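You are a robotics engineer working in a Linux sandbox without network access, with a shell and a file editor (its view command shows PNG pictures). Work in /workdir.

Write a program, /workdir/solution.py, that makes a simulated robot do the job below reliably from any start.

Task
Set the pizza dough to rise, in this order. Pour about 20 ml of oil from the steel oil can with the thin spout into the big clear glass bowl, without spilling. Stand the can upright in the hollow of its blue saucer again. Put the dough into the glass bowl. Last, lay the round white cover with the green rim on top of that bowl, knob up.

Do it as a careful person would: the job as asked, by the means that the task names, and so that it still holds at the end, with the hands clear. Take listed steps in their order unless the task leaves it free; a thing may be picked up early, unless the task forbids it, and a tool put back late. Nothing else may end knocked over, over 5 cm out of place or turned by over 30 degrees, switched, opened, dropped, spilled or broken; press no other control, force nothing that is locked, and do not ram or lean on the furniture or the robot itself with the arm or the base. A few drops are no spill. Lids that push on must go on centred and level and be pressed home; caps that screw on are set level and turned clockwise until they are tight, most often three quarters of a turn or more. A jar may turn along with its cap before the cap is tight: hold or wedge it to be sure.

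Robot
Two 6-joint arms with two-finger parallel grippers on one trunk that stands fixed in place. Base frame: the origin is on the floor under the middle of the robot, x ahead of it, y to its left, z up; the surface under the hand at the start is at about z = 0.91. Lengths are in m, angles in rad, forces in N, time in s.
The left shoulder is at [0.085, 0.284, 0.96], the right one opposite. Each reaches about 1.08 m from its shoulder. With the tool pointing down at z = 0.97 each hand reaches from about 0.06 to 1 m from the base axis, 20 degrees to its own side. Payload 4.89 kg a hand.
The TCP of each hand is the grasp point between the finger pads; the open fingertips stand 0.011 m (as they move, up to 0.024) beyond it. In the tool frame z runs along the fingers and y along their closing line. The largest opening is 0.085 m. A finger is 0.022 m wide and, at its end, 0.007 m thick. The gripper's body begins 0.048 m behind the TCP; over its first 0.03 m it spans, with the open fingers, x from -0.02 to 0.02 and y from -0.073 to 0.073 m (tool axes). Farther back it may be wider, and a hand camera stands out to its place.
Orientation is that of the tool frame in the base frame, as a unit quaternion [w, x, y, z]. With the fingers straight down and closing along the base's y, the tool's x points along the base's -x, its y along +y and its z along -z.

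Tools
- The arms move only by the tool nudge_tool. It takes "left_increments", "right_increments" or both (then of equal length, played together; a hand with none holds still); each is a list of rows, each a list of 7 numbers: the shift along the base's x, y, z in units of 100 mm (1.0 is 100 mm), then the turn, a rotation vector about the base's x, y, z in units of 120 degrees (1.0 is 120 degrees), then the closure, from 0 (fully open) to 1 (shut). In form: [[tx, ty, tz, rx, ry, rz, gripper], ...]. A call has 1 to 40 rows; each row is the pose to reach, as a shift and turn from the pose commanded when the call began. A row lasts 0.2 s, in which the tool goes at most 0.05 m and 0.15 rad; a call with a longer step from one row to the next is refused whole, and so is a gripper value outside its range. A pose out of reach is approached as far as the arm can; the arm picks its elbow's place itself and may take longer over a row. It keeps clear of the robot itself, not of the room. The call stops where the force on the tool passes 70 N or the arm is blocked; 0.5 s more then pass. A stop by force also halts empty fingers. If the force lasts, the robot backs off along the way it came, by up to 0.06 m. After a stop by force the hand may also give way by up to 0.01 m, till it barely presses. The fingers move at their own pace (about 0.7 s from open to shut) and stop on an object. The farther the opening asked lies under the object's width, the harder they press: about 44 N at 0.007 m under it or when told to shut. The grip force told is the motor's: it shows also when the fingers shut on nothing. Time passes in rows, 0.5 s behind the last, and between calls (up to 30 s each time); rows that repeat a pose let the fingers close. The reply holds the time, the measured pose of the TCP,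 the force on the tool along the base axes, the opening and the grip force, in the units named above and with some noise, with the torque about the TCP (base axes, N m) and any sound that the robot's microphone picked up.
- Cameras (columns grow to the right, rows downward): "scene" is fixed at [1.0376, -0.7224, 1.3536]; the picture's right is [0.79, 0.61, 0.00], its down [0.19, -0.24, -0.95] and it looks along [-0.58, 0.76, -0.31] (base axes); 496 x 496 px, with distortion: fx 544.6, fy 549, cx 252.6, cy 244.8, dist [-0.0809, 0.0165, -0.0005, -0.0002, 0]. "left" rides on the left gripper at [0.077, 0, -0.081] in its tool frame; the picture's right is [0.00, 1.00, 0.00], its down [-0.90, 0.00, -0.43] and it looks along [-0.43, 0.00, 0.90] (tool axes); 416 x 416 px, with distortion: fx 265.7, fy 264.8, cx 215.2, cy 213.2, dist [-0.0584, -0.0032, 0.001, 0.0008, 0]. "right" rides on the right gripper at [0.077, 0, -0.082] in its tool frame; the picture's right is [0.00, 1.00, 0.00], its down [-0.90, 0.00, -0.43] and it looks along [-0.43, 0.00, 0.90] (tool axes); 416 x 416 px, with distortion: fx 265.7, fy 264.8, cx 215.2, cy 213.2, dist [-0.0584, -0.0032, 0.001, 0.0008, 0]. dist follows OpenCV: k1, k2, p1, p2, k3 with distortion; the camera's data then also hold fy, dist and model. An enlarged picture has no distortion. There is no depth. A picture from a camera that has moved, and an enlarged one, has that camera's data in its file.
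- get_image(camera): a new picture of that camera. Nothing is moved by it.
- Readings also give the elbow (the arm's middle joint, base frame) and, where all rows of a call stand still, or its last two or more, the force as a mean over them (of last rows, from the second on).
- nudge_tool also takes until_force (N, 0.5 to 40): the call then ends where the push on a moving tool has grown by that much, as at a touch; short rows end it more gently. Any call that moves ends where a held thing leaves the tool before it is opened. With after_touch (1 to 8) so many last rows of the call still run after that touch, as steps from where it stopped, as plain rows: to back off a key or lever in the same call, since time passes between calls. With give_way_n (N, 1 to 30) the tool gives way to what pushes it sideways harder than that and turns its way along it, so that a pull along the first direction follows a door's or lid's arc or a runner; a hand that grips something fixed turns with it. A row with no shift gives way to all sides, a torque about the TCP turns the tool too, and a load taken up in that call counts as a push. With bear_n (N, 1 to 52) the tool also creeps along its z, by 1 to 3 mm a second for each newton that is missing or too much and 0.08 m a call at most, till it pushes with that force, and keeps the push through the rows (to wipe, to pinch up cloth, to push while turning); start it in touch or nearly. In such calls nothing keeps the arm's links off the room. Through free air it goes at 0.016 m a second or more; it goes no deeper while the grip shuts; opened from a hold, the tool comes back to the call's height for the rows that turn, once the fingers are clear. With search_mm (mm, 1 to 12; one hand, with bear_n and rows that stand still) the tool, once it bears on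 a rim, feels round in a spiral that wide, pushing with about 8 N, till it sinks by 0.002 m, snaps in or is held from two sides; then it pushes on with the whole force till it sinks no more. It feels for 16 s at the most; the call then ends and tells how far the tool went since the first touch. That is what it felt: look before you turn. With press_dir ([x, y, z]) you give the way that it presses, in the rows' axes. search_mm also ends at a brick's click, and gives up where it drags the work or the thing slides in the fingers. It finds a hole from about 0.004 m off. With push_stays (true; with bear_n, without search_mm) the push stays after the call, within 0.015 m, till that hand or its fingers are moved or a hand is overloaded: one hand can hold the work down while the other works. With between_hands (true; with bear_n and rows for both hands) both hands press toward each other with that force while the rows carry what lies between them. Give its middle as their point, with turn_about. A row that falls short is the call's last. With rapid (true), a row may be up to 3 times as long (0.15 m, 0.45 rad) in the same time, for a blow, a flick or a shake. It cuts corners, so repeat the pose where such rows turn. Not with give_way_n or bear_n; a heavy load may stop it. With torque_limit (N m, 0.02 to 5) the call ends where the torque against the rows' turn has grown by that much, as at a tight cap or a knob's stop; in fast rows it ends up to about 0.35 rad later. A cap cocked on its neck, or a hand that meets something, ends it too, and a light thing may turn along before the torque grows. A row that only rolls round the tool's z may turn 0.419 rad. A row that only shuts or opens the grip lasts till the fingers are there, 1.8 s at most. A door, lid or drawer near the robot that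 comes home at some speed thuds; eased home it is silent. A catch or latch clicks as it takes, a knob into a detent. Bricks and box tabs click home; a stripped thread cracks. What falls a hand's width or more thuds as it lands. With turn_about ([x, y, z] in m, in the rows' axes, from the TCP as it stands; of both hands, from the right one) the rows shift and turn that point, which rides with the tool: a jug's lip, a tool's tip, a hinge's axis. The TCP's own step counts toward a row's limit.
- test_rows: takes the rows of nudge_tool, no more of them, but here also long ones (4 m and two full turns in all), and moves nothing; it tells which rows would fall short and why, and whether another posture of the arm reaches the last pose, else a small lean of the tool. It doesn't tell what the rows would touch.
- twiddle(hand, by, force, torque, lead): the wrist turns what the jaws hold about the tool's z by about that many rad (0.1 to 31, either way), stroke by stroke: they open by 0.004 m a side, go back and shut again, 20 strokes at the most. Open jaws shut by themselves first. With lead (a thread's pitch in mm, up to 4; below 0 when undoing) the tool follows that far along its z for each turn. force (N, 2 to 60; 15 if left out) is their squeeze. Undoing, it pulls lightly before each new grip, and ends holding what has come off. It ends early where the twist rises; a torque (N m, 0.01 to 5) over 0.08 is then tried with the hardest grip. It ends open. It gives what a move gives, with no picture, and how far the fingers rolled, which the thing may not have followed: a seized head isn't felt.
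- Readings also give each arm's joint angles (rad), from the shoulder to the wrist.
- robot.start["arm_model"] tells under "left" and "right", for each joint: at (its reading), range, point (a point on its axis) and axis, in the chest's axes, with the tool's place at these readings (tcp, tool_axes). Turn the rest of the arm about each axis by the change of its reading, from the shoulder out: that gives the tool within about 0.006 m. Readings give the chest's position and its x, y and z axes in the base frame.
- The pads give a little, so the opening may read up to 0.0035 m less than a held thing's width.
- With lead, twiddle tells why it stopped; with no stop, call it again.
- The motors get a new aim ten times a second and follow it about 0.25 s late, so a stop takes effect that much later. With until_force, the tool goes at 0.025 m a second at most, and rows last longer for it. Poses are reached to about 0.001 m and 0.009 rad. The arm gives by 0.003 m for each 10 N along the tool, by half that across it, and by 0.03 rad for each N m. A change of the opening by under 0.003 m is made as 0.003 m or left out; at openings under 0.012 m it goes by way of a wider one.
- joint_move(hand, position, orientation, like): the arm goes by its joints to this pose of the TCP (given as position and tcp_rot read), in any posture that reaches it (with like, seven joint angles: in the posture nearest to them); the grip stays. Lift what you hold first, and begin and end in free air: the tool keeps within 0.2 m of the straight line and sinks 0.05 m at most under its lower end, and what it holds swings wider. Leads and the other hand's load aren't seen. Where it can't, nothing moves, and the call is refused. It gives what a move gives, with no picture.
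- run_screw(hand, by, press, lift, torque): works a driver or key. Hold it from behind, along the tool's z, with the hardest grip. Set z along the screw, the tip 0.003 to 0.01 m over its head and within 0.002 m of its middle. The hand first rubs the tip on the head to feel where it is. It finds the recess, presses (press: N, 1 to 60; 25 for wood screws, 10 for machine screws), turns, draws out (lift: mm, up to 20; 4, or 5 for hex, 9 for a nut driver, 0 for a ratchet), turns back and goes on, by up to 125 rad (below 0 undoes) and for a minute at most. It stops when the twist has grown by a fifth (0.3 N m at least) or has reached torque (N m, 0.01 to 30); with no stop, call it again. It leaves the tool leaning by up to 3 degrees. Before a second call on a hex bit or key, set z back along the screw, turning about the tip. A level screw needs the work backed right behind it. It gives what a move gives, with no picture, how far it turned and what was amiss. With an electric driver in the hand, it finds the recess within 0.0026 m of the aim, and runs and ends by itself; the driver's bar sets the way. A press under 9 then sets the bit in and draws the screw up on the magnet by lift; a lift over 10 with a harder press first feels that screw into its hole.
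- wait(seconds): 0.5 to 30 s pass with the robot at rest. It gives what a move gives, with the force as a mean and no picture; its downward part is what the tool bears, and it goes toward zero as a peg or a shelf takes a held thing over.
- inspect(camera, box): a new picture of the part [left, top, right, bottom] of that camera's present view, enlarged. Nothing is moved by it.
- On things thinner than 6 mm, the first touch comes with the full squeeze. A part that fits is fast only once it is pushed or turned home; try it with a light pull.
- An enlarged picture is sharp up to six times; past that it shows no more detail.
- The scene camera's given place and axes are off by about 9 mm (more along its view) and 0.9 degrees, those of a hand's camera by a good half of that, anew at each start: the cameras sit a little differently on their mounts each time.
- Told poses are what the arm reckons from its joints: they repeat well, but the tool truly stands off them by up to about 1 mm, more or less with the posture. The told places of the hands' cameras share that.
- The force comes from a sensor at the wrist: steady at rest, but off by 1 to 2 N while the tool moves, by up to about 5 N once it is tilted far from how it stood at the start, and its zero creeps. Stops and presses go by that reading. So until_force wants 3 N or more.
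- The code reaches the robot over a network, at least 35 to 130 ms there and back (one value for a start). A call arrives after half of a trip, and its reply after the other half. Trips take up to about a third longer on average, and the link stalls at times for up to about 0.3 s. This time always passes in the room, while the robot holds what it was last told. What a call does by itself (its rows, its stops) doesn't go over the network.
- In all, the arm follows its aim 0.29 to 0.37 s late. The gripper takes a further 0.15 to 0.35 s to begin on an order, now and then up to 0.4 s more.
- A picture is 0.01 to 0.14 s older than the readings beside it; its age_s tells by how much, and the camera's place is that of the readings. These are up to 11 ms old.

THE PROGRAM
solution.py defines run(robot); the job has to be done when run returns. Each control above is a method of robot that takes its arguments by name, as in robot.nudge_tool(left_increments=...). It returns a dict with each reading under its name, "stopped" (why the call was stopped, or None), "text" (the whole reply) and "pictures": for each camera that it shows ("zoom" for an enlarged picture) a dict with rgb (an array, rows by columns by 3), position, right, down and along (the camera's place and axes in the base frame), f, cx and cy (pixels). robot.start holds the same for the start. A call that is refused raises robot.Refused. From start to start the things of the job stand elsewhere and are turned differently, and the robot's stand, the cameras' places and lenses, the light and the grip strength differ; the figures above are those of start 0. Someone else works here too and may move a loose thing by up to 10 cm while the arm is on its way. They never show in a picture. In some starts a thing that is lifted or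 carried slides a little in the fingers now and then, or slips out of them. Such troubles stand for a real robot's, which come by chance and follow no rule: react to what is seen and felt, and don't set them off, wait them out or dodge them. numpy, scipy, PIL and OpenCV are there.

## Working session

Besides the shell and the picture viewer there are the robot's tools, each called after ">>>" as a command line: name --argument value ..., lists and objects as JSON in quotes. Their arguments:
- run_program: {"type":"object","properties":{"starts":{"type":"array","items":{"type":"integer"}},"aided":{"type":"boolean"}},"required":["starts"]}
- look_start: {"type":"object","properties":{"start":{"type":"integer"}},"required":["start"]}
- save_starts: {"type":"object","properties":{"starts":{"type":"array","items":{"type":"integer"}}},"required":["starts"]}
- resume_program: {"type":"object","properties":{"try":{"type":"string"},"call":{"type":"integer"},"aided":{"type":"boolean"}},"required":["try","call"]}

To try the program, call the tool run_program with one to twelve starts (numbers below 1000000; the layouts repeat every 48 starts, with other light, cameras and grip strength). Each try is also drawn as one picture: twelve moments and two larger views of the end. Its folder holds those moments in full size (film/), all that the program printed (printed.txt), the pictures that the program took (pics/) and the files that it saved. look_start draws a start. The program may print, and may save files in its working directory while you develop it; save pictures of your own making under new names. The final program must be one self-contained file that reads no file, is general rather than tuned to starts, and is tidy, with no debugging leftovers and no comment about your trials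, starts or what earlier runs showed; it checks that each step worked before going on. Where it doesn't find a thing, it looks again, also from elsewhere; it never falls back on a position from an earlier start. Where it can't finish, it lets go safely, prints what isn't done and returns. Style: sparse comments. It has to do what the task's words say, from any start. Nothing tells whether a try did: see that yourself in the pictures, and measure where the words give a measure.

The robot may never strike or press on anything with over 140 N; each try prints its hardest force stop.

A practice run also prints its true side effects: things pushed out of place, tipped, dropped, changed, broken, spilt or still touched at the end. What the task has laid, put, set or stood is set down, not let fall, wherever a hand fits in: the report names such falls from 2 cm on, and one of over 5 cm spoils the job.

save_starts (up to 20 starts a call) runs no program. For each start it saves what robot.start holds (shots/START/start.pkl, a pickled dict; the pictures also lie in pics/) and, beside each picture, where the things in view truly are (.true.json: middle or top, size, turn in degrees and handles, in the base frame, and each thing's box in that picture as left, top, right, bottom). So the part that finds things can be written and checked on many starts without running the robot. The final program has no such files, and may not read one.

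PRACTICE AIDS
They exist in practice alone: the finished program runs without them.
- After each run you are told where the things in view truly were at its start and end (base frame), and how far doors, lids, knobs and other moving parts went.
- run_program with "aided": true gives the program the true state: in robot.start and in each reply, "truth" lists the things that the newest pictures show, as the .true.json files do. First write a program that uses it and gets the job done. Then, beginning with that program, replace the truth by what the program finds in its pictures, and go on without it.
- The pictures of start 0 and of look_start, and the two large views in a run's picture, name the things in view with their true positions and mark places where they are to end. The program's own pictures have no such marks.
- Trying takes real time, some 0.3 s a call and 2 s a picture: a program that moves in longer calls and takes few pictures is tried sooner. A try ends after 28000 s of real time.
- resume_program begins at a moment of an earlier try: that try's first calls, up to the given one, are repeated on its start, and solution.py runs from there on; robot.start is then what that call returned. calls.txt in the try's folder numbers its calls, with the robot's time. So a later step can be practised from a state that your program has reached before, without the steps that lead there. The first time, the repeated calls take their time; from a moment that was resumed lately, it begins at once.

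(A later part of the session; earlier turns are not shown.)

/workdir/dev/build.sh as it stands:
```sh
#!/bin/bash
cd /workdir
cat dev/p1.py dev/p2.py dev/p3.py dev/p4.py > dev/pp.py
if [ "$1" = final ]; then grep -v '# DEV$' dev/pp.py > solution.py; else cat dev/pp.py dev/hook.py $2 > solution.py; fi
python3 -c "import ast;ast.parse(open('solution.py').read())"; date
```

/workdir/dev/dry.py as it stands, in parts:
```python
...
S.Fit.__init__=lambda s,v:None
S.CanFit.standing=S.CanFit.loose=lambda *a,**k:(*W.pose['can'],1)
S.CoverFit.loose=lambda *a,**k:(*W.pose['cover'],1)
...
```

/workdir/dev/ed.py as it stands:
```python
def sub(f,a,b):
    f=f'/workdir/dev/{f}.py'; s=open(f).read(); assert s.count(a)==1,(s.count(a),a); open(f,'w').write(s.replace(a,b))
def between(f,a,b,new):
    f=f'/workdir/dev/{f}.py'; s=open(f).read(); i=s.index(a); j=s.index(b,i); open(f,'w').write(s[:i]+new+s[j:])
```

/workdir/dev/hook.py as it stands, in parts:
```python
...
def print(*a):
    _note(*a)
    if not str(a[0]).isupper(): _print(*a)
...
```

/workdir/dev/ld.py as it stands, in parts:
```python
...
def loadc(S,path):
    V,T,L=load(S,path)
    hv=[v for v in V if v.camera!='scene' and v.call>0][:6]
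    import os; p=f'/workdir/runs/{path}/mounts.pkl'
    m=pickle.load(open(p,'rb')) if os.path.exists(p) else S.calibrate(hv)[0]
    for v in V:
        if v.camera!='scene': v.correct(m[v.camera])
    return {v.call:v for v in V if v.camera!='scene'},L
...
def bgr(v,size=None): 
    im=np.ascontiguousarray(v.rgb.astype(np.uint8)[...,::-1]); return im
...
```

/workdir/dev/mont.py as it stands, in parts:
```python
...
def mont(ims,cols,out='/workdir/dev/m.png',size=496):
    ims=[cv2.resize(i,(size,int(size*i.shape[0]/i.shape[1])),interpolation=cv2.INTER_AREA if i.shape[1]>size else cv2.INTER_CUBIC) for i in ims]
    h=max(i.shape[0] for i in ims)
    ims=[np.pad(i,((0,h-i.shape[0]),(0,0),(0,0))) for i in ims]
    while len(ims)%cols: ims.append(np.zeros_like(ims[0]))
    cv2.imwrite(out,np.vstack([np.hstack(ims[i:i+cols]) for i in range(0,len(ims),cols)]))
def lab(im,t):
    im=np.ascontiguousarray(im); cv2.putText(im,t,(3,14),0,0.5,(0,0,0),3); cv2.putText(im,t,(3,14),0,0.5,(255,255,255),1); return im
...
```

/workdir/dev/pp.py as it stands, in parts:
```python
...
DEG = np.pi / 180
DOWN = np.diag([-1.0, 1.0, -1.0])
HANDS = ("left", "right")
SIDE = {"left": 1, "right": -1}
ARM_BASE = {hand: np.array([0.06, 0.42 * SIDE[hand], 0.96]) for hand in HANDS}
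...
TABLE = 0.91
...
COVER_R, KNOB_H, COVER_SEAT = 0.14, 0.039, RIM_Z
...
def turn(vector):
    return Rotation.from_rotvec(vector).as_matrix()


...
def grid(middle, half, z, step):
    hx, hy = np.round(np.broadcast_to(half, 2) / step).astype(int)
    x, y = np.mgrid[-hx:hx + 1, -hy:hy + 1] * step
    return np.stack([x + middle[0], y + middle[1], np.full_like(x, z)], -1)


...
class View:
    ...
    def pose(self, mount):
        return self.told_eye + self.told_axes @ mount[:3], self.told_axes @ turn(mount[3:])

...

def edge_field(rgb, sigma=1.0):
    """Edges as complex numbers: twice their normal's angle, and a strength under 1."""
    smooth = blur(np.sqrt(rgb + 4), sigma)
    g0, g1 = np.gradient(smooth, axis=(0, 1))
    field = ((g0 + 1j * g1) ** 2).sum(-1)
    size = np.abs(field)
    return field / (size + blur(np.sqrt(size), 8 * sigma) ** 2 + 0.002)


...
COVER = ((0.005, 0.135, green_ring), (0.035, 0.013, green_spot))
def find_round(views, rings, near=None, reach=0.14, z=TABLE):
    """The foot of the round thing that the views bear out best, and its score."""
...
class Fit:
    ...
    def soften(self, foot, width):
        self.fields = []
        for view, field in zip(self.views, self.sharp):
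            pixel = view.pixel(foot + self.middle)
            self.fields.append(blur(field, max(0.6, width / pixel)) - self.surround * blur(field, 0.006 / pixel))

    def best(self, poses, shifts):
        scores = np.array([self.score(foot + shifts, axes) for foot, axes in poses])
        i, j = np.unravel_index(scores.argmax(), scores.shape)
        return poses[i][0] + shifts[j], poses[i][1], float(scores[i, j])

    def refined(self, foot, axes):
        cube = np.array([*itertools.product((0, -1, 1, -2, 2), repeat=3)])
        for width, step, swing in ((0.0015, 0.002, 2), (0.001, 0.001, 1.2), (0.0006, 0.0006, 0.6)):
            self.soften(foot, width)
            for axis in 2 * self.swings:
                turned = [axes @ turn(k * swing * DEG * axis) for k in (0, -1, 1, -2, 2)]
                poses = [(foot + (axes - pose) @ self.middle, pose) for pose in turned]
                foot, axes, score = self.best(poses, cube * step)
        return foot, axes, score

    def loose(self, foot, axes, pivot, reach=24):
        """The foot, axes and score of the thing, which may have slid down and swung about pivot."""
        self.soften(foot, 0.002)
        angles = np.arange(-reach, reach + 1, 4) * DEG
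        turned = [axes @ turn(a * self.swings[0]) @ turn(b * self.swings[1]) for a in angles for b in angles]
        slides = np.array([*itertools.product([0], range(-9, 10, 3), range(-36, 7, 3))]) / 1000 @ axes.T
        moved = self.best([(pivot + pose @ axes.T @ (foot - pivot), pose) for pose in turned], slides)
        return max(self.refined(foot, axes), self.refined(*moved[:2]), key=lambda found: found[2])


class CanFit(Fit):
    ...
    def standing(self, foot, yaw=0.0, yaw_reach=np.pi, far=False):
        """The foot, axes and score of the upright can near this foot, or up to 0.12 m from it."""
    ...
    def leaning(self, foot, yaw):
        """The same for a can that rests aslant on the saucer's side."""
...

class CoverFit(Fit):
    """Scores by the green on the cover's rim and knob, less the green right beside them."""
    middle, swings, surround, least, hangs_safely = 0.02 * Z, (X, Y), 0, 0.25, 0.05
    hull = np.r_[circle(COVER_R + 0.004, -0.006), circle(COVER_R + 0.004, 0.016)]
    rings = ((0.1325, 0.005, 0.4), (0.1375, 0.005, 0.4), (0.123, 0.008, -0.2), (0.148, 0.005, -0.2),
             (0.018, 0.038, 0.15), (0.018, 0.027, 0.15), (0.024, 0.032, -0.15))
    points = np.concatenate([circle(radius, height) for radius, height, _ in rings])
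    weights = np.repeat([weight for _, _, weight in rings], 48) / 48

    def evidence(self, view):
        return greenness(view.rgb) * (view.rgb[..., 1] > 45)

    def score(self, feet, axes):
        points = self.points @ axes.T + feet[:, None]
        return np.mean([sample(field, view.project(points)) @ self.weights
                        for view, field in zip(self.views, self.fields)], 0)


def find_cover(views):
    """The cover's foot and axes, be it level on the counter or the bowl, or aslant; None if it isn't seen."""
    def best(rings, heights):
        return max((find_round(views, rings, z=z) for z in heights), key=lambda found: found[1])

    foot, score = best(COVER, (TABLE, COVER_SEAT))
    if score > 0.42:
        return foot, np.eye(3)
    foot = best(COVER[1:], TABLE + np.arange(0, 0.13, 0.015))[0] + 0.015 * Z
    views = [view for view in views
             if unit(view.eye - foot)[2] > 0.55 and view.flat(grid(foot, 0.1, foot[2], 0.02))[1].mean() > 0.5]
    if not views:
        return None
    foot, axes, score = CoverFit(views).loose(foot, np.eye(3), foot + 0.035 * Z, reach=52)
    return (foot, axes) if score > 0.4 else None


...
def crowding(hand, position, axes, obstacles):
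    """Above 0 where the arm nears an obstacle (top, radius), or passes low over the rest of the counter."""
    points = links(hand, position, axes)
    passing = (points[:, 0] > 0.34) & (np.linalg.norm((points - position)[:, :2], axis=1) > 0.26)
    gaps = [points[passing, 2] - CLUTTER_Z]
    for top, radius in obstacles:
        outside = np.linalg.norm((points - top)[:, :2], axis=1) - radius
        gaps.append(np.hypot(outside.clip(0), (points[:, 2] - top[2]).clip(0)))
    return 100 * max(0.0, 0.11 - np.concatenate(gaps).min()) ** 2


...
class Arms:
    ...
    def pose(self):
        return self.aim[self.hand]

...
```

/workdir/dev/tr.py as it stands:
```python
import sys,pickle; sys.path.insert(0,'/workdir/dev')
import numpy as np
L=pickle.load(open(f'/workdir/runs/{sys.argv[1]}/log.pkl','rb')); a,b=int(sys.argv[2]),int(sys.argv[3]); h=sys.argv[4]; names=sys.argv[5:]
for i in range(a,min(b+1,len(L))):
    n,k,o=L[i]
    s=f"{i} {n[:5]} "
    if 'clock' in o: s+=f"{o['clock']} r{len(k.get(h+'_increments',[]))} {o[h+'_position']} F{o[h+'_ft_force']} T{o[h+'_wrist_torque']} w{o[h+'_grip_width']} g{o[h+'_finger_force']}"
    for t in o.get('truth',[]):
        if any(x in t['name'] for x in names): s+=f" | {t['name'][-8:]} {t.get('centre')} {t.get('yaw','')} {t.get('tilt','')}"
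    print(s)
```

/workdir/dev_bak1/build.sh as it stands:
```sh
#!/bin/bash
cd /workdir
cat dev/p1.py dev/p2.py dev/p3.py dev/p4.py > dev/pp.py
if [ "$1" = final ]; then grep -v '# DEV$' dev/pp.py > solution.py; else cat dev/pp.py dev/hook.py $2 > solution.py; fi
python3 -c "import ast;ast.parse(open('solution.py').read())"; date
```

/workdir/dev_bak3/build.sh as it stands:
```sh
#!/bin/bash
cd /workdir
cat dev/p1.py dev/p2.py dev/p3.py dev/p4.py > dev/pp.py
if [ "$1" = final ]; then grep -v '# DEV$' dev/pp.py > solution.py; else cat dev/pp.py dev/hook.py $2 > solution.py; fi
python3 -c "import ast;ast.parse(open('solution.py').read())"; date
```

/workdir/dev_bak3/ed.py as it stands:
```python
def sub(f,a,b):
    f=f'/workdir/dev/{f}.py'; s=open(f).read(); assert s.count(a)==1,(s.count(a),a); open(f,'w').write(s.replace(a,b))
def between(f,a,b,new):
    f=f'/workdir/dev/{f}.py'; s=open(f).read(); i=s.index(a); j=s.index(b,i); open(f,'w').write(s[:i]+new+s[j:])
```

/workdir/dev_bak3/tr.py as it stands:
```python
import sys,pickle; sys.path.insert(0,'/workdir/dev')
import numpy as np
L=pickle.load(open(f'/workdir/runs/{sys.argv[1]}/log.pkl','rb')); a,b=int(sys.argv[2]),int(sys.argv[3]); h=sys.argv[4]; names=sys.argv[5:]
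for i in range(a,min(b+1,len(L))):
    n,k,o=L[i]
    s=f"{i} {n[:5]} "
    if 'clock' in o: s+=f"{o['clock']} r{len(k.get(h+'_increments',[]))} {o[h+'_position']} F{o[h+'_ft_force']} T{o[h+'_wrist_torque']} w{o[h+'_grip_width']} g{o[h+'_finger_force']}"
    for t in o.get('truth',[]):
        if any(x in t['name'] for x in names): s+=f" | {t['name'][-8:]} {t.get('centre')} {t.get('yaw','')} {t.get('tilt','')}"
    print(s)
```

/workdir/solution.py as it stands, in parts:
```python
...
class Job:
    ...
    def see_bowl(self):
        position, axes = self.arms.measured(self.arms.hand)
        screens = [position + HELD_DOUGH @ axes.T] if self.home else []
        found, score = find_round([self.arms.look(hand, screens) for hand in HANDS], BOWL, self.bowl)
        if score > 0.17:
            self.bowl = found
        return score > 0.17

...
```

View /workdir/dev/m.png

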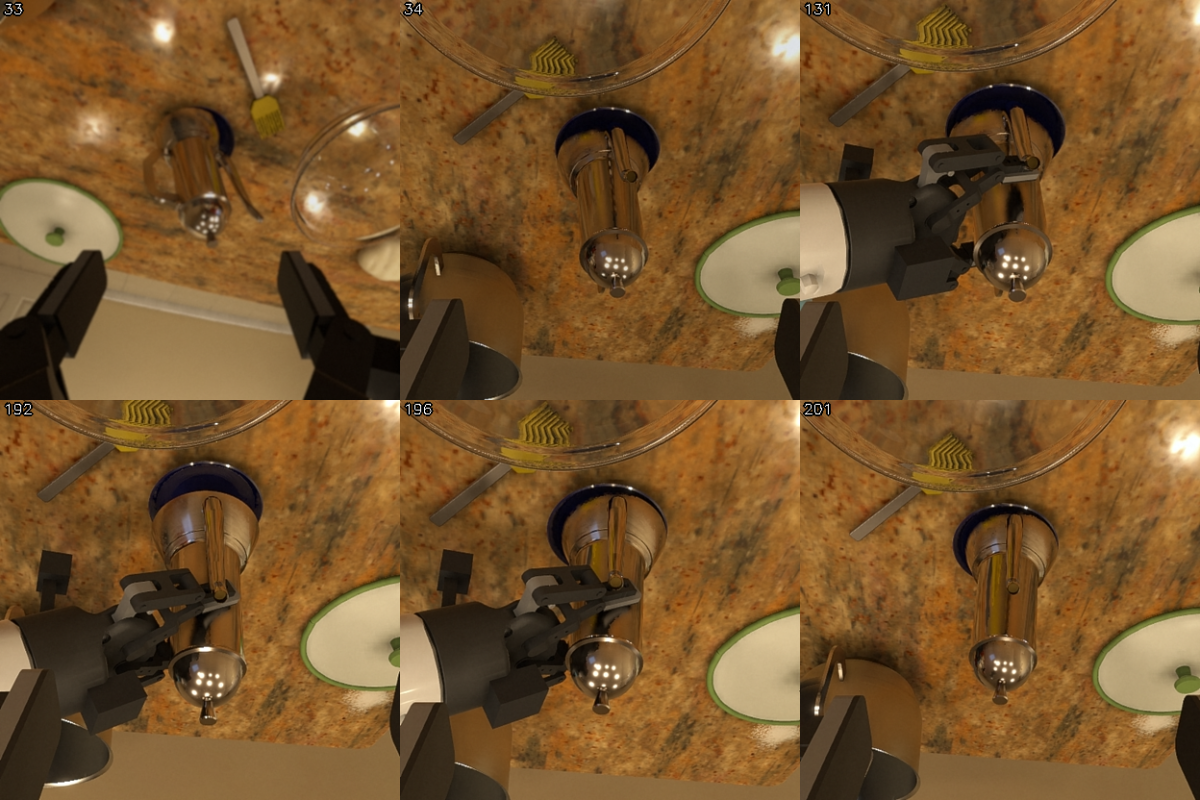

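```bash
cd /workdir/dev; python3 - <<'E'
from ed import *
between('p2','    def resting(self, near):','class CoverFit','''    def leaning(self, foot, axes):
        """The same for a can that rests aslant, with its middle near that of this upright pose."""
        self.soften(foot, 0.002)
        poses = [(foot + (1 + 0.3 * np.linalg.norm(lean)) * self.middle - turn(lean) @ self.middle, turn(lean) @ axes)
                 for lean in grid((0, 0), 15 * DEG, 0, 3 * DEG).reshape(-1, 3) if np.linalg.norm(lean) < 16 * DEG]
        return self.refined(*self.best(poses, grid((0, 0), 0.015, 0, 0.003).reshape(-1, 3))[:2])

    def resting(self, near):
        """The same, be it upright or aslant."""
        foot, axes, score = self.standing(near)
        if score < self.least:
            foot, axes, score = self.standing(near, far=True)
        aslant = self.refined(foot, axes)
        if score < self.least:
            aslant = top(self.leaning(foot, turn(change * DEG * Z) @ axes) for change in (-12, 0, 12, 168, 180, 192))
        return aslant if tilt_of(aslant[1]) > 2.5 and aslant[2] > 1.15 * score else (foot, axes, score)


''')
sub('p2','return max(self.refined(foot, axes), self.refined(*moved[:2]), key=lambda found: found[2])','return top([self.refined(foot, axes), self.refined(*moved[:2])])')
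sub('p2','''    def best(rings, heights):
        return max((find_round(views, rings, z=z) for z in heights), key=lambda found: found[1])

    foot, score = best(COVER, (TABLE, COVER_SEAT))
''','''    foot, score = top(find_round(views, COVER, z=z) for z in (TABLE, COVER_SEAT))
''')
sub('p2','foot = best(COVER[1:], TABLE + np.arange(0, 0.13, 0.015))[0] + 0.015 * Z','foot = top(find_round(views, COVER[1:], z=z) for z in TABLE + np.arange(0, 0.13, 0.015))[0] + 0.015 * Z')
sub('p2','''def edge_field(rgb''','''def top(findings):
    """The finding with the best score, which is its last item."""
    return max(findings, key=lambda found: found[-1])


def edge_field(rgb''')
sub('p3','''    for top, radius in obstacles:
        outside = np.linalg.norm((points - top)[:, :2], axis=1) - radius
        gaps.append(np.hypot(outside.clip(0), (points[:, 2] - top[2]).clip(0)))''','''    for peak, radius in obstacles:
        outside = np.linalg.norm((points - peak)[:, :2], axis=1) - radius
        gaps.append(np.hypot(outside.clip(0), (points[:, 2] - peak[2]).clip(0)))''')
sub('p3','obstacle (top, radius)','obstacle (peak, radius)')
E
./build.sh; sed -i 's/C\[:5\]+C\[-3:\]/C[:9]+C[-3:]/' e21.py; python3 e21.py '021_start73'
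```

```text
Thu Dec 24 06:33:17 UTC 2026
021_start73 11 lid [ 0.6356 -0.178   1.094 ] yaw 66 tilt 0.0 s 0.187 t 1.7 | up 0.187 ref tilt 0.8 ratio 1.07 [0.635, -0.178, 1.094] 66.0 0
021_start73 34 lid [ 0.6389 -0.1667  1.097 ] yaw 57 tilt 10.2 s 0.140 t 14.6 | up 0.107 ref tilt 0.2 ratio 1.25 [0.638, -0.166, 1.097] 90.0 11
021_start73 37 lid [ 0.6389 -0.1676  1.0968] yaw 90 tilt 9.4 s 0.211 t 15.2 | up 0.111 ref tilt 0.7 ratio 1.23 [0.638, -0.166, 1.097] 90.0 11
021_start73 40 lid [ 0.6367 -0.1616  1.1008] yaw 87 tilt 13.0 s 0.183 t 14.7 | up 0.120 ref tilt 0.9 ratio 1.12 [0.638, -0.166, 1.097] 90.0 11
021_start73 43 lid [ 0.6387 -0.1636  1.0983] yaw 89 tilt 12.9 s 0.219 t 14.7 | up 0.107 ref tilt 2.4 ratio 1.33 [0.638, -0.166, 1.097] 90.0 11
021_start73 57 lid [ 0.6385 -0.1663  1.0974] yaw 89 tilt 11.0 s 0.215 t 13.7 | up 0.111 ref tilt 1.4 ratio 1.24 [0.638, -0.166, 1.097] 90.0 11
021_start73 60 lid [ 0.6384 -0.1656  1.0979] yaw 89 tilt 11.4 s 0.214 t 14.4 | up 0.113 ref tilt 3.4 ratio 1.16 [0.638, -0.166, 1.097] 90.0 11
021_start73 63 lid [ 0.6379 -0.1596  1.1082] yaw 89 tilt 13.0 s 0.176 t 13.9 | up 0.123 ref tilt 1.2 ratio 1.08 [0.638, -0.166, 1.097] 90.0 11
021_start73 66 lid [ 0.6375 -0.1619  1.1019] yaw 88 tilt 12.9 s 0.225 t 14.3 | up 0.107 ref tilt 2.2 ratio 1.35 [0.638, -0.166, 1.097] 90.0 11
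021_start73 112 lid [ 0.6378 -0.1612  1.1028] yaw 88 tilt 13.3 s 0.218 t 15.3 | up 0.106 ref tilt 0.6 ratio 1.31 [0.638, -0.166, 1.097] 90.0 11
021_start73 126 lid [ 0.6387 -0.1667  1.0973] yaw 89 tilt 10.1 s 0.221 t 14.3 | up 0.106 ref tilt 3.3 ratio 1.12 [0.638, -0.166, 1.097] 90.0 11
021_start73 201 lid [ 0.6314 -0.1785  1.0966] yaw 95 tilt 5.8 s 0.231 t 1.7 | up 0.167 ref tilt 5.8 ratio 1.38 [0.632, -0.179, 1.096] 95.0 4
```

```bash
cd /workdir/dev; python3 - <<'E'
from ed import *
sub('p2','''        return self.refined(*self.best(poses, grid((0, 0), 0.015, 0, 0.003).reshape(-1, 3))[:2])
''','''        first = foot, axes, _ = self.refined(*self.best(poses, grid((0, 0), 0.015, 0, 0.003).reshape(-1, 3))[:2])
        self.soften(foot, 0.0015)
        spun = [(foot, axes @ turn(change * DEG * Z)) for change in range(0, 360, 4)]
        return top([first, self.refined(*self.best(spun, 0.002 * CUBE)[:2])])
''')
sub('p2','(-12, 0, 12, 168, 180, 192)','(0, 180)')
sub('p2','''        cube = np.array([*itertools.product((0, -1, 1, -2, 2), repeat=3)])
''','')
sub('p2','cube * step','step * CUBE')
sub('p1','''DOWN = np.diag([-1.0, 1.0, -1.0])
''','''DOWN = np.diag([-1.0, 1.0, -1.0])
CUBE = np.array([*itertools.product((0, -1, 1, -2, 2), repeat=3)])
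''')
E
./build.sh; python3 e21.py '021_start73' | cut -c1-95
```

```text
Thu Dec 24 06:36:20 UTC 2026
021_start73 11 lid [ 0.6356 -0.178   1.094 ] yaw 66 tilt 0.0 s 0.187 t 1.7 | up 0.187 ref tilt 
021_start73 34 lid [ 0.6386 -0.1674  1.0969] yaw 90 tilt 9.4 s 0.215 t 11.7 | up 0.107 ref tilt
021_start73 37 lid [ 0.6386 -0.1665  1.0971] yaw 89 tilt 9.9 s 0.212 t 11.5 | up 0.111 ref tilt
021_start73 40 lid [ 0.6367 -0.1616  1.1008] yaw 87 tilt 13.0 s 0.183 t 11.2 | up 0.120 ref til
021_start73 43 lid [ 0.6382 -0.1633  1.0991] yaw 89 tilt 12.8 s 0.219 t 11.3 | up 0.107 ref til
021_start73 57 lid [ 0.6386 -0.1664  1.0972] yaw 89 tilt 11.0 s 0.215 t 11.0 | up 0.111 ref til
021_start73 60 lid [ 0.6386 -0.1659  1.0974] yaw 89 tilt 11.6 s 0.214 t 11.3 | up 0.113 ref til
021_start73 63 lid [ 0.6376 -0.17    1.094 ] yaw -85 tilt 0.0 s 0.119 t 10.9 | up 0.123 ref til
021_start73 66 lid [ 0.638  -0.1624  1.1011] yaw 88 tilt 12.8 s 0.225 t 10.9 | up 0.107 ref til
021_start73 112 lid [ 0.6384 -0.1634  1.0985] yaw 90 tilt 12.7 s 0.215 t 11.4 | up 0.106 ref ti
021_start73 126 lid [ 0.6385 -0.1667  1.0971] yaw 89 tilt 9.9 s 0.221 t 12.1 | up 0.106 ref til
021_start73 201 lid [ 0.6314 -0.1785  1.0966] yaw 95 tilt 5.8 s 0.231 t 1.6 | up 0.167 ref tilt
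```

```bash
cd /workdir/dev; ./build.sh dev dev/fault.py; tail -3 ../solution.py
```

```text
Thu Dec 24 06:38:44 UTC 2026
                o = f(**{h + '_increments': [[0] * 6 + [1]] * 2}); o['stopped'] = 'the held thing left the tool'; return o
    return f(**k)
_Rec.nudge_tool = _nudge
```

>>> run_program --starts '[121,127,192,204]' --aided true

```text
start 121: the program ran to its end; ended at 385 s after 215 calls; force stops 0; side effects: none; picture: runs/022_start121/film.png
truly, at the start (base frame, m): steel oil can middle [0.637, -0.173, 0.998], turned 66.0 degrees; glass mixing bowl middle [0.558, 0.067, 0.965], turned 177.0 degrees; saucer top [0.635, -0.178, 0.914], turned 90.0 degrees; pizza dough middle [0.732, 0.371, 0.933]; round bowl cover middle [0.95, -0.382, 0.929], turned 171.0 degrees; glass bowl rim top [0.558, 0.067, 1.02], turned 177.0 degrees; oil can lid middle [0.635, -0.178, 1.094], turned to -0.0 degrees (shut 0.0, open 105.0); steel mixer bowl middle [0.461, -0.444, 0.994], turned 98.0 degrees; silicone basting brush middle [0.511, -0.155, 0.916], turned 50.0 degrees; brush bristles middle [0.567, -0.089, 0.916], turned to 1.7 degrees (shut -60.0, open 60.0); blue saucer middle [0.635, -0.178, 0.92], turned 90.0 degrees
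truly, at the end (base frame, m): steel oil can middle [0.638, -0.173, 0.998], turned 69.0 degrees; glass mixing bowl middle [0.558, 0.067, 0.965], turned 177.0 degrees; pizza dough middle [0.556, 0.073, 0.955]; round bowl cover middle [0.559, 0.069, 1.039], turned 160.0 degrees; glass bowl rim top [0.558, 0.067, 1.02], turned 177.0 degrees; oil can lid middle [0.636, -0.178, 1.094], turned to -0.0 degrees (shut 0.0, open 105.0); brush bristles middle [0.567, -0.089, 0.916], turned to 1.7 degrees (shut -60.0, open 60.0); silicone basting brush middle [0.511, -0.155, 0.916], turned 50.0 degrees; blue saucer middle [0.635, -0.178, 0.92], turned 90.0 degrees
truly, parts that move: oil can lid turns from 0 (shut) to 105 (open) degrees: -0 at the start, -0 to -0 on the way, -0 at the end; brush bristles turns from -60 (shut) to 60 (open) degrees: 1.7 at the start, 1.7 to 1.7 on the way, 1.7 at the end; island left drawer slides from 0 (shut) to 420 (open) mm: 0 at the start, 0 to 0 on the way, 0 at the end; island middle top drawer slides from 0 (shut) to 420 (open) mm: 0 at the start, 0 to 0 on the way, 0 at the end; island middle second drawer slides from 0 (shut) to 420 (open) mm: 0 at the start, 0 to 0 on the way, 0 at the end
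About 21 ml of oil are in the bowl.
fault can
Trouble with the can: test
fault dough
Trouble with the dough: test
Trouble with the dough: it has moved
fault cover
Trouble with the cover: test
The dough is set to rise.

start 127: the program ran to its end; ended at 349 s after 236 calls; force stops 0; side effects: none; picture: runs/022_start127/film.png
truly, at the start (base frame, m): steel oil can middle [0.637, -0.173, 0.998], turned 66.0 degrees; glass mixing bowl middle [0.761, 0.11, 0.965], turned -4.0 degrees; saucer top [0.635, -0.178, 0.914], turned 90.0 degrees; pizza dough middle [0.732, 0.371, 0.933]; round bowl cover middle [0.837, -0.43, 0.929], turned 86.0 degrees; glass bowl rim top [0.761, 0.11, 1.02], turned -4.0 degrees; oil can lid middle [0.635, -0.178, 1.094], turned to -0.0 degrees (shut 0.0, open 105.0); steel mixer bowl middle [0.461, -0.444, 0.994], turned 98.0 degrees; silicone basting brush middle [0.511, -0.155, 0.916], turned 50.0 degrees; brush bristles middle [0.567, -0.089, 0.916], turned to 1.7 degrees (shut -60.0, open 60.0); blue saucer middle [0.635, -0.178, 0.92], turned 90.0 degrees
truly, at the end (base frame, m): steel oil can middle [0.635, -0.173, 0.998], turned 77.0 degrees; glass mixing bowl middle [0.761, 0.11, 0.965], turned -4.0 degrees; saucer top [0.635, -0.178, 0.914], turned 90.0 degrees; pizza dough middle [0.763, 0.111, 0.958]; round bowl cover middle [0.763, 0.11, 1.039], turned -169.0 degrees; glass bowl rim top [0.761, 0.11, 1.02], turned -4.0 degrees; oil can lid middle [0.634, -0.179, 1.094], turned to -0.0 degrees (shut 0.0, open 105.0); brush bristles middle [0.567, -0.089, 0.916], turned to 1.7 degrees (shut -60.0, open 60.0); blue saucer middle [0.635, -0.178, 0.92], turned 90.0 degrees; silicone basting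 brush middle [0.511, -0.155, 0.916], turned 50.0 degrees
truly, parts that move: oil can lid turns from 0 (shut) to 105 (open) degrees: -0 at the start, -0 to -0 on the way, -0 at the end; brush bristles turns from -60 (shut) to 60 (open) degrees: 1.7 at the start, 1.7 to 1.7 on the way, 1.7 at the end; island left drawer slides from 0 (shut) to 420 (open) mm: 0 at the start, 0 to 0 on the way, 0 at the end; island middle top drawer slides from 0 (shut) to 420 (open) mm: 0 at the start, 0 to 0 on the way, 0 at the end
fault beliefs
About 20 ml of oil are in the bowl.
Trouble with the can: it doesn't stand upright in its saucer
fault bowl at dough
Trouble with the dough: the bowl is not to be seen under it
fault bowl at cover
The dough is set to rise.

start 192: the program ran to its end; ended at 188 s after 133 calls; force stops 0; side effects: none; picture: runs/022_start192/film.png
truly, at the start (base frame, m): steel oil can middle [0.663, 0.273, 0.998], turned -114.0 degrees; glass mixing bowl middle [0.59, 0.028, 0.965], turned -3.0 degrees; saucer top [0.665, 0.278, 0.914], turned -90.0 degrees; pizza dough middle [0.568, -0.271, 0.933]; round bowl cover middle [0.389, 0.422, 0.929], turned -81.0 degrees; glass bowl rim top [0.59, 0.028, 1.02], turned -3.0 degrees; oil can lid middle [0.665, 0.278, 1.094], turned to -0.0 degrees (shut 0.0, open 105.0)
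truly, at the end (base frame, m): steel oil can middle [0.665, 0.272, 0.998], turned -87.0 degrees; glass mixing bowl middle [0.59, 0.028, 0.965], turned -3.0 degrees; round bowl cover middle [0.59, 0.028, 1.039], turned -141.0 degrees; glass bowl rim top [0.59, 0.028, 1.02], turned -3.0 degrees; oil can lid middle [0.664, 0.277, 1.094], turned to -0.0 degrees (shut 0.0, open 105.0); brush bristles middle [0.733, 0.189, 0.916], turned to 1.7 degrees (shut -60.0, open 60.0); blue saucer middle [0.665, 0.277, 0.92], turned -89.0 degrees; silicone basting brush middle [0.79, 0.255, 0.916], turned -131.0 degrees
truly, parts that move: oil can lid turns from 0 (shut) to 105 (open) degrees: -0 at the start, -0 to -0 on the way, -0 at the end; brush bristles turns from -60 (shut) to 60 (open) degrees: 1.7 at the start, 1.7 to 1.7 on the way, 1.7 at the end
About 19 ml of oil are in the bowl.
fault can
Trouble with the can: test
The dough is set to rise.

start 204: the program ran to its end; ended at 92 s after 80 calls; force stops 0; side effects: none; picture: runs/022_start204/film.png
truly, at the start (base frame, m): steel oil can middle [0.613, 0.273, 0.998], turned -114.0 degrees; glass mixing bowl middle [0.734, -0.023, 0.965], turned -171.0 degrees; saucer top [0.615, 0.278, 0.914], turned -90.0 degrees; pizza dough middle [0.518, -0.271, 0.933]; round bowl cover middle [0.323, 0.188, 0.929], turned 83.0 degrees; glass bowl rim top [0.734, -0.023, 1.02], turned -171.0 degrees; oil can lid middle [0.615, 0.278, 1.094], turned to -0.0 degrees (shut 0.0, open 105.0); blue saucer middle [0.615, 0.278, 0.92], turned -90.0 degrees; brush bristles middle [0.683, 0.189, 0.916], turned to 1.7 degrees (shut -60.0, open 60.0); silicone basting brush middle [0.739, 0.255,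 0.916], turned -130.0 degrees
truly, at the end (base frame, m): steel oil can middle [0.613, 0.273, 0.998], turned -116.0 degrees; glass mixing bowl middle [0.734, -0.023, 0.965], turned -171.0 degrees; pizza dough middle [0.518, -0.271, 0.933]; round bowl cover middle [0.323, 0.188, 0.929], turned 83.0 degrees; glass bowl rim top [0.734, -0.023, 1.02], turned -171.0 degrees; oil can lid middle [0.615, 0.278, 1.094], turned to -0.0 degrees (shut 0.0, open 105.0); blue saucer middle [0.615, 0.278, 0.92], turned -90.0 degrees; brush bristles middle [0.683, 0.189, 0.916], turned to 1.7 degrees (shut -60.0, open 60.0); silicone basting brush middle [0.739, 0.255, 0.916], turned -130.0 degrees; steel mixer bowl middle [0.789, 0.544, 0.994], turned -82.0 degrees
truly, parts that move: oil can lid turns from 0 (shut) to 105 (open) degrees: -0 at the start, -0 to -0 on the way, -0 at the end; brush bristles turns from -60 (shut) to 60 (open) degrees: 1.7 at the start, 1.7 to 1.7 on the way, 1.7 at the end
fault pour cut
About 8 ml of oil are in the bowl.
Not done: oil poured and can put back; dough in the bowl; cover on the bowl
```

```bash
cd /workdir; grep -v -E "POUR|find_round (COVER|\[)" runs/022_start127/notes.txt | awk '$1>72' | cut -c1-110 | head -64
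```

```text
73 86.3 (285) find_round BOWL [0.765, 0.112, 0.91] 0.301
75 89.7 (303) FINAL 20.365 20.506
76 91.9 (309) About 20 ml of oil are in the bowl.
78 91.9 (314) loose [0.8129, 0.0109, 1.0665] yaw 120.8 tilt 0.6 0.263
80 97.1 (328) find_round SAUCER [0.635, -0.179, 0.91] 0.460
81 97.1 (330) find_round SAUCER [0.635, -0.18, 0.91] 0.482
81 97.1 (330) find_round SAUCER [0.685, -0.12, 0.91] 0.031
83 99.1 (337) find_round SAUCER [0.635, -0.178, 0.91] 0.476
84 99.1 (338) find_round SAUCER [0.635, -0.179, 0.91] 0.462
86 99.1 (343) loose [0.6352, -0.1802, 1.072] yaw 72.9 tilt 0.4 0.290
88 104.4 (358) find_round SAUCER [0.635, -0.173, 0.91] 0.381
88 104.4 (358) find_round SAUCER [0.634, -0.172, 0.91] 0.372
90 104.4 (363) loose [0.6364, -0.1802, 0.9507] yaw 71.9 tilt 0.7 0.264
92 111.8 (381) STOP stopped in row 11 (right hand): the force on the tool changed by as much as was asked; the
94 111.8 (387) loose [0.6354, -0.181, 0.9159] yaw 72.5 tilt 0.9 0.226
99 121.0 (409) resting [0.6357, -0.1847, 0.9168] yaw 72.0 tilt 3.6 0.229
99 121.0 (409) Trouble with the can: it doesn't stand upright in its saucer
110 138.1 (448) find_round BOWL [0.762, 0.109, 0.91] 0.305
110 138.1 (448) find_round SAUCER [0.635, -0.179, 0.91] 0.329
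110 138.1 (452) find_dough [0.7279, 0.3689, 0.935] 1.553
113 148.4 (471) resting [0.6361, -0.1836, 0.9198] yaw 72.0 tilt 3.7 0.203
116 151.6 (480) resting [0.6357, -0.1844, 0.9205] yaw 72.0 tilt 4.2 0.203
121 159.6 (498) loose [0.6332, -0.1799, 0.9165] yaw 71.4 tilt 2.0 0.244
126 169.0 (523) loose [0.6293, -0.1995, 1.0536] yaw 81.6 tilt 5.4 0.264
128 173.5 (534) find_round SAUCER [0.635, -0.179, 0.91] 0.467
129 173.5 (535) find_round SAUCER [0.636, -0.179, 0.91] 0.460
131 173.5 (539) loose [0.6339, -0.1777, 1.0758] yaw 76.6 tilt 0.1 0.278
133 179.0 (551) find_round SAUCER [0.636, -0.173, 0.91] 0.385
133 179.0 (551) find_round SAUCER [0.634, -0.173, 0.91] 0.364
135 179.0 (556) loose [0.6339, -0.1764, 0.953] yaw 76.1 tilt 0.8 0.264
137 186.7 (571) STOP stopped in row 14 (right hand): the force on the tool changed by as much as was asked; th
139 186.7 (576) loose [0.6319, -0.1772, 0.9164] yaw 75.7 tilt 0.8 0.228
144 195.9 (597) resting [0.635, -0.1784, 0.914] yaw 77.0 tilt 0.0 0.205
144 195.9 (597) FAULT bowl at dough
146 201.0 (605) find_dough [0.7313, 0.3681, 0.935] 1.557
149 204.4 (611) find_dough [0.732, 0.3676, 0.935] 1.579
151 206.4 (617) find_dough [0.7329, 0.3671, 0.935] 1.584
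155 215.8 (650) DOUGH 0.018 -7.810
159 221.1 (675) find_round BOWL [0.762, 0.109, 0.91] 0.165
162 222.9 (684) find_round BOWL [0.762, 0.109, 0.91] 0.164
165 225.9 (697) find_round BOWL [0.762, 0.11, 0.91] 0.166
168 227.7 (705) find_round BOWL [0.762, 0.109, 0.91] 0.168
168 227.7 (705) Trouble with the dough: the bowl is not to be seen under it
173 239.4 (751) STOP stopped in row 6 (left hand): the force on the tool changed by as much as was asked; the 
184 256.4 (792) find_round BOWL [0.762, 0.109, 0.91] 0.270
184 256.4 (793) find_round SAUCER [0.634, -0.179, 0.91] 0.335
184 256.4 (803) find_dough [0.7301, 0.3653, 0.935] 1.546
186 272.7 (821) find_dough [0.7283, 0.3646, 0.935] 1.551
189 276.1 (828) find_dough [0.7314, 0.3641, 0.935] 1.652
191 278.0 (833) find_dough [0.7335, 0.3702, 0.935] 1.733
195 286.9 (863) DOUGH 0.025 -7.830
199 292.4 (881) find_round BOWL [0.761, 0.109, 0.91] 0.312
201 297.1 (905) STOP stopped in row 8 (left hand): the force on the tool changed by as much as was asked; the 
207 305.3 (943) find_round BOWL [0.762, 0.109, 0.91] 0.293
208 305.3 (945) find_dough [0.7639, 0.1068, 0.953] 1.356
208 305.3 (945) FAULT bowl at cover
210 310.1 (953) loose [0.836, -0.4298, 0.9074] yaw 0.0 tilt 0.6 0.953
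215 318.0 (969) loose [0.8351, -0.4297, 0.9424] yaw -0.0 tilt 2.0 0.536
218 321.8 (978) find_round BOWL [0.765, 0.109, 0.91] 0.334
219 321.8 (979) find_round BOWL [0.765, 0.109, 0.91] 0.337
219 321.8 (979) find_round BOWL [0.683, 0.158, 0.91] 0.015
221 324.5 (985) find_round BOWL [0.766, 0.107, 0.91] 0.261
222 324.5 (986) find_round BOWL [0.765, 0.107, 0.91] 0.318
223 324.5 (988) loose [0.8372, -0.4312, 1.058] yaw 0.3 tilt 0.1 0.533
```

```bash
cd /workdir; python3 dev/tr.py 022_start127 90 99 right "can" | cut -c1-200 | sed 's/F\[.*g[0-9.]* //'; python3 dev/tr.py 022_start127 119 126 right "can" | cut -c1-200 | sed 's/F\[.*g[0-9.]* //'; python3 dev/tr.py 022_start127 156 168 left dough | cut -c1-160| sed 's/F\[.*g[0-9.]* //'; cd dev; cat > e20.py <<'E'
from ld import *
import pp as S
V,L=loadc(S,'022_start127')
mont([lab((bgr(V[c])*(0.5+0.5*V[c].free[...,None])).astype(np.uint8),str(c)) for c in (158,159,199)],3,size=400)
for c in (158,159,198,199): print(S.find_round([V[c]],S.BOWL,np.array([0.8,0.05,0.91])))
E
python3 e20.py
```

```text
90 inspe  |  oil can [0.637, -0.176, 1.035] 73.0 1 |  can lid [0.634, -0.18, 1.131]  
91 nudge 109.0 r5 [0.6339, -0.1795, 1.0506] |  oil can [0.636, -0.176, 1.013] 73.0 1 |  can lid [0.634, -0.179, 1.109]  
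92 nudge 111.8 r22 [0.6343, -0.1796, 1.0386] |  oil can [0.637, -0.176, 1.0] 73.0 1 |  can lid [0.635, -0.179, 1.097]  
93 get_i  |  oil can [0.637, -0.176, 1.001] 73.0 1 |  can lid [0.635, -0.179, 1.097]  
94 inspe  |  oil can [0.637, -0.176, 1.001] 73.0 1 |  can lid [0.635, -0.179, 1.097]  
95 nudge 116.2 r2 [0.634, -0.1799, 1.0385] |  oil can [0.637, -0.174, 0.999] 73.0 2 |  can lid [0.635, -0.175, 1.095]  
96 nudge 118.4 r7 [0.5716, -0.1441, 1.0635] |  oil can [0.637, -0.174, 0.999] 73.0 2 |  can lid [0.635, -0.175, 1.095]  
97 nudge 121.0 r9 [0.5377, -0.1257, 1.2142] |  oil can [0.637, -0.174, 0.999] 73.0 2 |  can lid [0.635, -0.175, 1.095]  
98 get_i  |  oil can [0.637, -0.174, 0.999] 73.0 2 |  can lid [0.635, -0.175, 1.095]  
99 inspe  |  oil can [0.637, -0.174, 0.999] 73.0 2 |  can lid [0.635, -0.175, 1.095]  
119 nudge 159.6 r9 [0.6314, -0.1752, 1.0351] |  oil can [0.637, -0.174, 0.999] 73.0 2 |  can lid [0.635, -0.175, 1.095]  
120 get_i  |  oil can [0.637, -0.174, 0.999] 73.0 2 |  can lid [0.635, -0.175, 1.095]  
121 inspe  |  oil can [0.637, -0.174, 0.999] 73.0 2 |  can lid [0.635, -0.175, 1.095]  
122 nudge 165.1 r2 [0.6314, -0.1752, 1.0354] |  oil can [0.637, -0.174, 0.999] 73.0 2 |  can lid [0.636, -0.175, 1.095]  
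123 nudge 166.7 r4 [0.6316, -0.1749, 1.0649] |  oil can [0.637, -0.174, 1.029] 73.0 3 |  can lid [0.636, -0.174, 1.125]  
124 nudge 169.0 r8 [0.631, -0.1846, 1.2009] |  oil can [0.632, -0.186, 1.138] 82.0 5 |  can lid [0.636, -0.183, 1.234]  
125 get_i  |  oil can [0.633, -0.186, 1.138] 82.0 5 |  can lid [0.636, -0.183, 1.234]  
126 inspe  |  oil can [0.633, -0.186, 1.138] 82.0 5 |  can lid [0.636, -0.183, 1.234]  
156 nudge 217.6 r5 [0.7318, 0.3684, 1.1546] | za dough [0.732, 0.37, 1.102]  
157 nudge 221.1 r14 [0.812, 0.0289, 1.1548] | za dough [0.825, 0.022, 1.098]  
158 get_i  | za dough [0.825, 0.022, 1.098]  
159 get_i  | za dough [0.825, 0.022, 1.098]  
160 nudge 222.9 r3 [0.812, 0.029, 1.1548] | za dough [0.824, 0.023, 1.097]  
161 get_i  | za dough [0.824, 0.023, 1.097]  
162 get_i  | za dough [0.824, 0.023, 1.097]  
163 nudge 225.9 r3 [0.8125, 0.0291, 1.155] | za dough [0.825, 0.023, 1.095]  
164 get_i  | za dough [0.825, 0.023, 1.095]  
165 get_i  | za dough [0.825, 0.023, 1.094]  
166 nudge 227.7 r3 [0.8125, 0.0291, 1.1551] | za dough [0.824, 0.023, 1.093]  
167 get_i  | za dough [0.824, 0.023, 1.093]  
168 get_i  | za dough [0.824, 0.023, 1.093]  
(array([ 0.847, -0.055,  0.91 ]), 0.14487303793430328)
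(array([0.763, 0.11 , 0.91 ]), 0.1361960619688034)
(array([0.762, 0.109, 0.91 ]), 0.3103211224079132)
(array([0.763, 0.113, 0.91 ]), 0.23494498431682587)
```

View /workdir/dev/m.png

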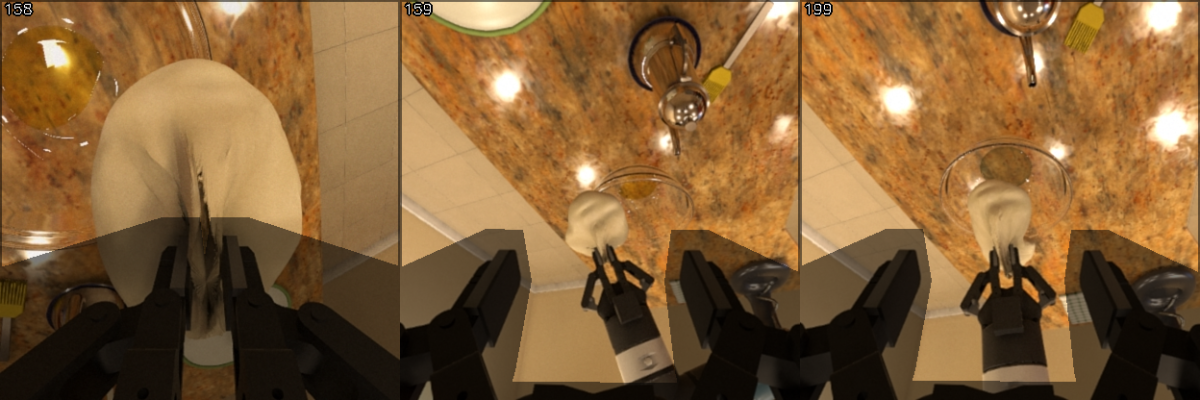

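```bash
cd /workdir/dev; python3 - <<'E'
from ed import *
sub('p4','''        if score > 0.17:
            self.bowl = found
''','''        if score > 0.13:  # enough to go there for a better look
            self.bowl = found
''')
sub('p4','(2.5 if self.can_landings < 3 else 5)','(4.5 if self.can_landings < 3 else 7)')
E
./build.sh final; cd ..; awk 'length>120{print FILENAME": "FNR}' solution.py; python3 -m pyflakes solution.py 2>&1 | head; python3 - <<'E'
import ast,re,collections
s=open('/workdir/solution.py').read(); t=ast.parse(s)
names=set()
for n in ast.walk(t):
    if isinstance(n,(ast.FunctionDef,ast.ClassDef)): names.add(n.name)
    if isinstance(n,ast.Name) and isinstance(n.ctx,ast.Store): names.add(n.id)
    if isinstance(n,ast.Attribute) and isinstance(n.ctx,ast.Store): names.add(n.attr)
    if isinstance(n,ast.arg): names.add(n.arg)
print([n for n in names if len(re.findall(r'\b'+n+r'\b',s))<2])
for f in ast.walk(t):
    if isinstance(f,ast.FunctionDef):
        st={n.id for n in ast.walk(f) if isinstance(n,ast.Name) and isinstance(n.ctx,ast.Store)}|{a.arg for a in f.args.args}
        ld={n.id for n in ast.walk(f) if isinstance(n,ast.Name) and isinstance(n.ctx,ast.Load)}
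        if st-ld-{'_','self'}: print(f.name,st-ld-{'_','self'})
E
wc solution.py; grep -n "#" solution.py | grep -v -- "----"; cd dev; python3 dry.py real 20 0 22 25 31; cp -r /workdir/dev/p?.py /workdir/dev_bak3/../dev_bak2/ 2>/dev/null; mkdir -p ../dev_bak4; cp p?.py ../dev_bak4/
```

```text
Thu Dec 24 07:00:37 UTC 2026
python3.13: No module named pyflakes
[]
 1210  7190 58466 solution.py
19:COUNTER = ((0.65, 0.0), (0.5, 0.78))  # middle and half size of the area searched
20:CLUTTER_Z = TABLE + 0.17  # how high other kitchenware may stand
25:# The can's frame: origin under its middle, x toward the spout, z up. Rows are x, z and radius.
260:# Round things as level rings: height over the thing's foot, radius and look.
299:        close = seen.sum() * step ** 2 < 0.03  # then little of the counter shows
581:        self.cameras = {hand: View(hand, robot.start["pictures"][hand]) for hand in HANDS}  # in the tools' frames
665:                tilt = np.arctan2(distance, height) + 8 * DEG  # keeps the target clear of the fingers
690:HELD_DOUGH = np.r_[circle(0.09, 0.03) * [1, 0.65, 1], circle(0.05, 0.085)]  # its hull in the tool's frame
692:# From where the free hand's camera watches: bearing, distance and height.
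759:    def yaws(start, place):  # as far round as the wrist's stop allows
783:        self.thing = None  # what is being handled
784:        self.home = None  # while that is held: its own place and the hand's axes there
785:        self.in_hand = None  # its foot and axes in the working hand's frame
786:        self.missed_at = None  # where a thing last seemed to have gone from
877:        share = 0.5 if change < 0.009 else 1  # a small change is largely the fit's own scatter
1080:            pooled = reading < self.oil - 6  # once the puddle spreads into a pool, it can't be gauged
1089:        self.oil += 1.2 * flow  # what runs on while the can is tipped back
1105:        if score > 0.13:  # enough to go there for a better look
1127:        self.hold(at(middle, TABLE - 0.035), np.eye(3))  # it hangs lower than it lay
1183:        position, forward = arms.pose[0], max(0, 0.35 - foot[0]) * X  # away from the shouldermultiprocessing.pool.RemoteTraceback: 
"""
Traceback (most recent call last):
  File "/workdir/dev/dry.py", line 72, in one
    S.run(Fake())
    ~~~~~^^^^^^^^
  File "/workdir/dev/pp.py", line 1211, in run
    while steps and job.attempt(*steps[0][1:]):
                    ~~~~~~~~~~~^^^^^^^^^^^^^^^
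  File "/workdir/dev/pp.py", line 796, in attempt
    return step()
  File "/workdir/dev/pp.py", line 977, in oil_bowl
    self.take_can()
    ~~~~~~~~~~~~~^^
  File "/workdir/dev/pp.py", line 1030, in take_can
    self.near_can()
    ~~~~~~~~~~~~~^^
  File "/workdir/dev/pp.py", line 1018, in near_can
    if not self.see_can(aimed) or apart(self.can[0], aimed) > 0.04:
           ~~~~~~~~~~~~^^^^^^^
  File "/workdir/dev/pp.py", line 1002, in see_can
    return self.note_can(*fit.resting(near))
                          ~~~~~~~~~~~^^^^^^
  File "/workdir/dev/pp.py", line 445, in resting
    aslant = self.refined(foot, axes)
  File "/workdir/dev/pp.py", line 381, in refined
    self.soften(foot, width)
    ~~~~~~~~~~~^^^^^^^^^^^^^
  File "/workdir/dev/pp.py", line 370, in soften
    for view, field in zip(self.views, self.sharp):
                           ^^^^^^^^^^
AttributeError: 'CanFit' object has no attribute 'views'
"""

The above exception was the direct cause of the following exception:

Traceback (most recent call last):
  File "/workdir/dev/dry.py", line 82, in <module>
    for r in Pool(2).imap(one,J): print(r)
             ~~~~~~~~~~~~^^^^^^^
AttributeError: 'CanFit' object has no attribute 'views'
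```

```bash
cd /workdir/dev; sed -i 's/^S.CanFit.standing=/S.CanFit.resting=S.CanFit.standing=/' dry.py; python3 dry.py real 20 0 22 25 31; grep -c DEV ../solution.py
```

```text
0 b[0.59 0.03] c[0.39 0.42] [20, -75, -135]: 
22 b[0.66 0.04] c[0.4  0.61] [55, -75, -135]: 
25 b[0.56 0.07] c[ 0.95 -0.38] [25, -150, -135]: 
31 b[0.76 0.11] c[ 0.84 -0.43] [30, -90, -180]: 
0
```

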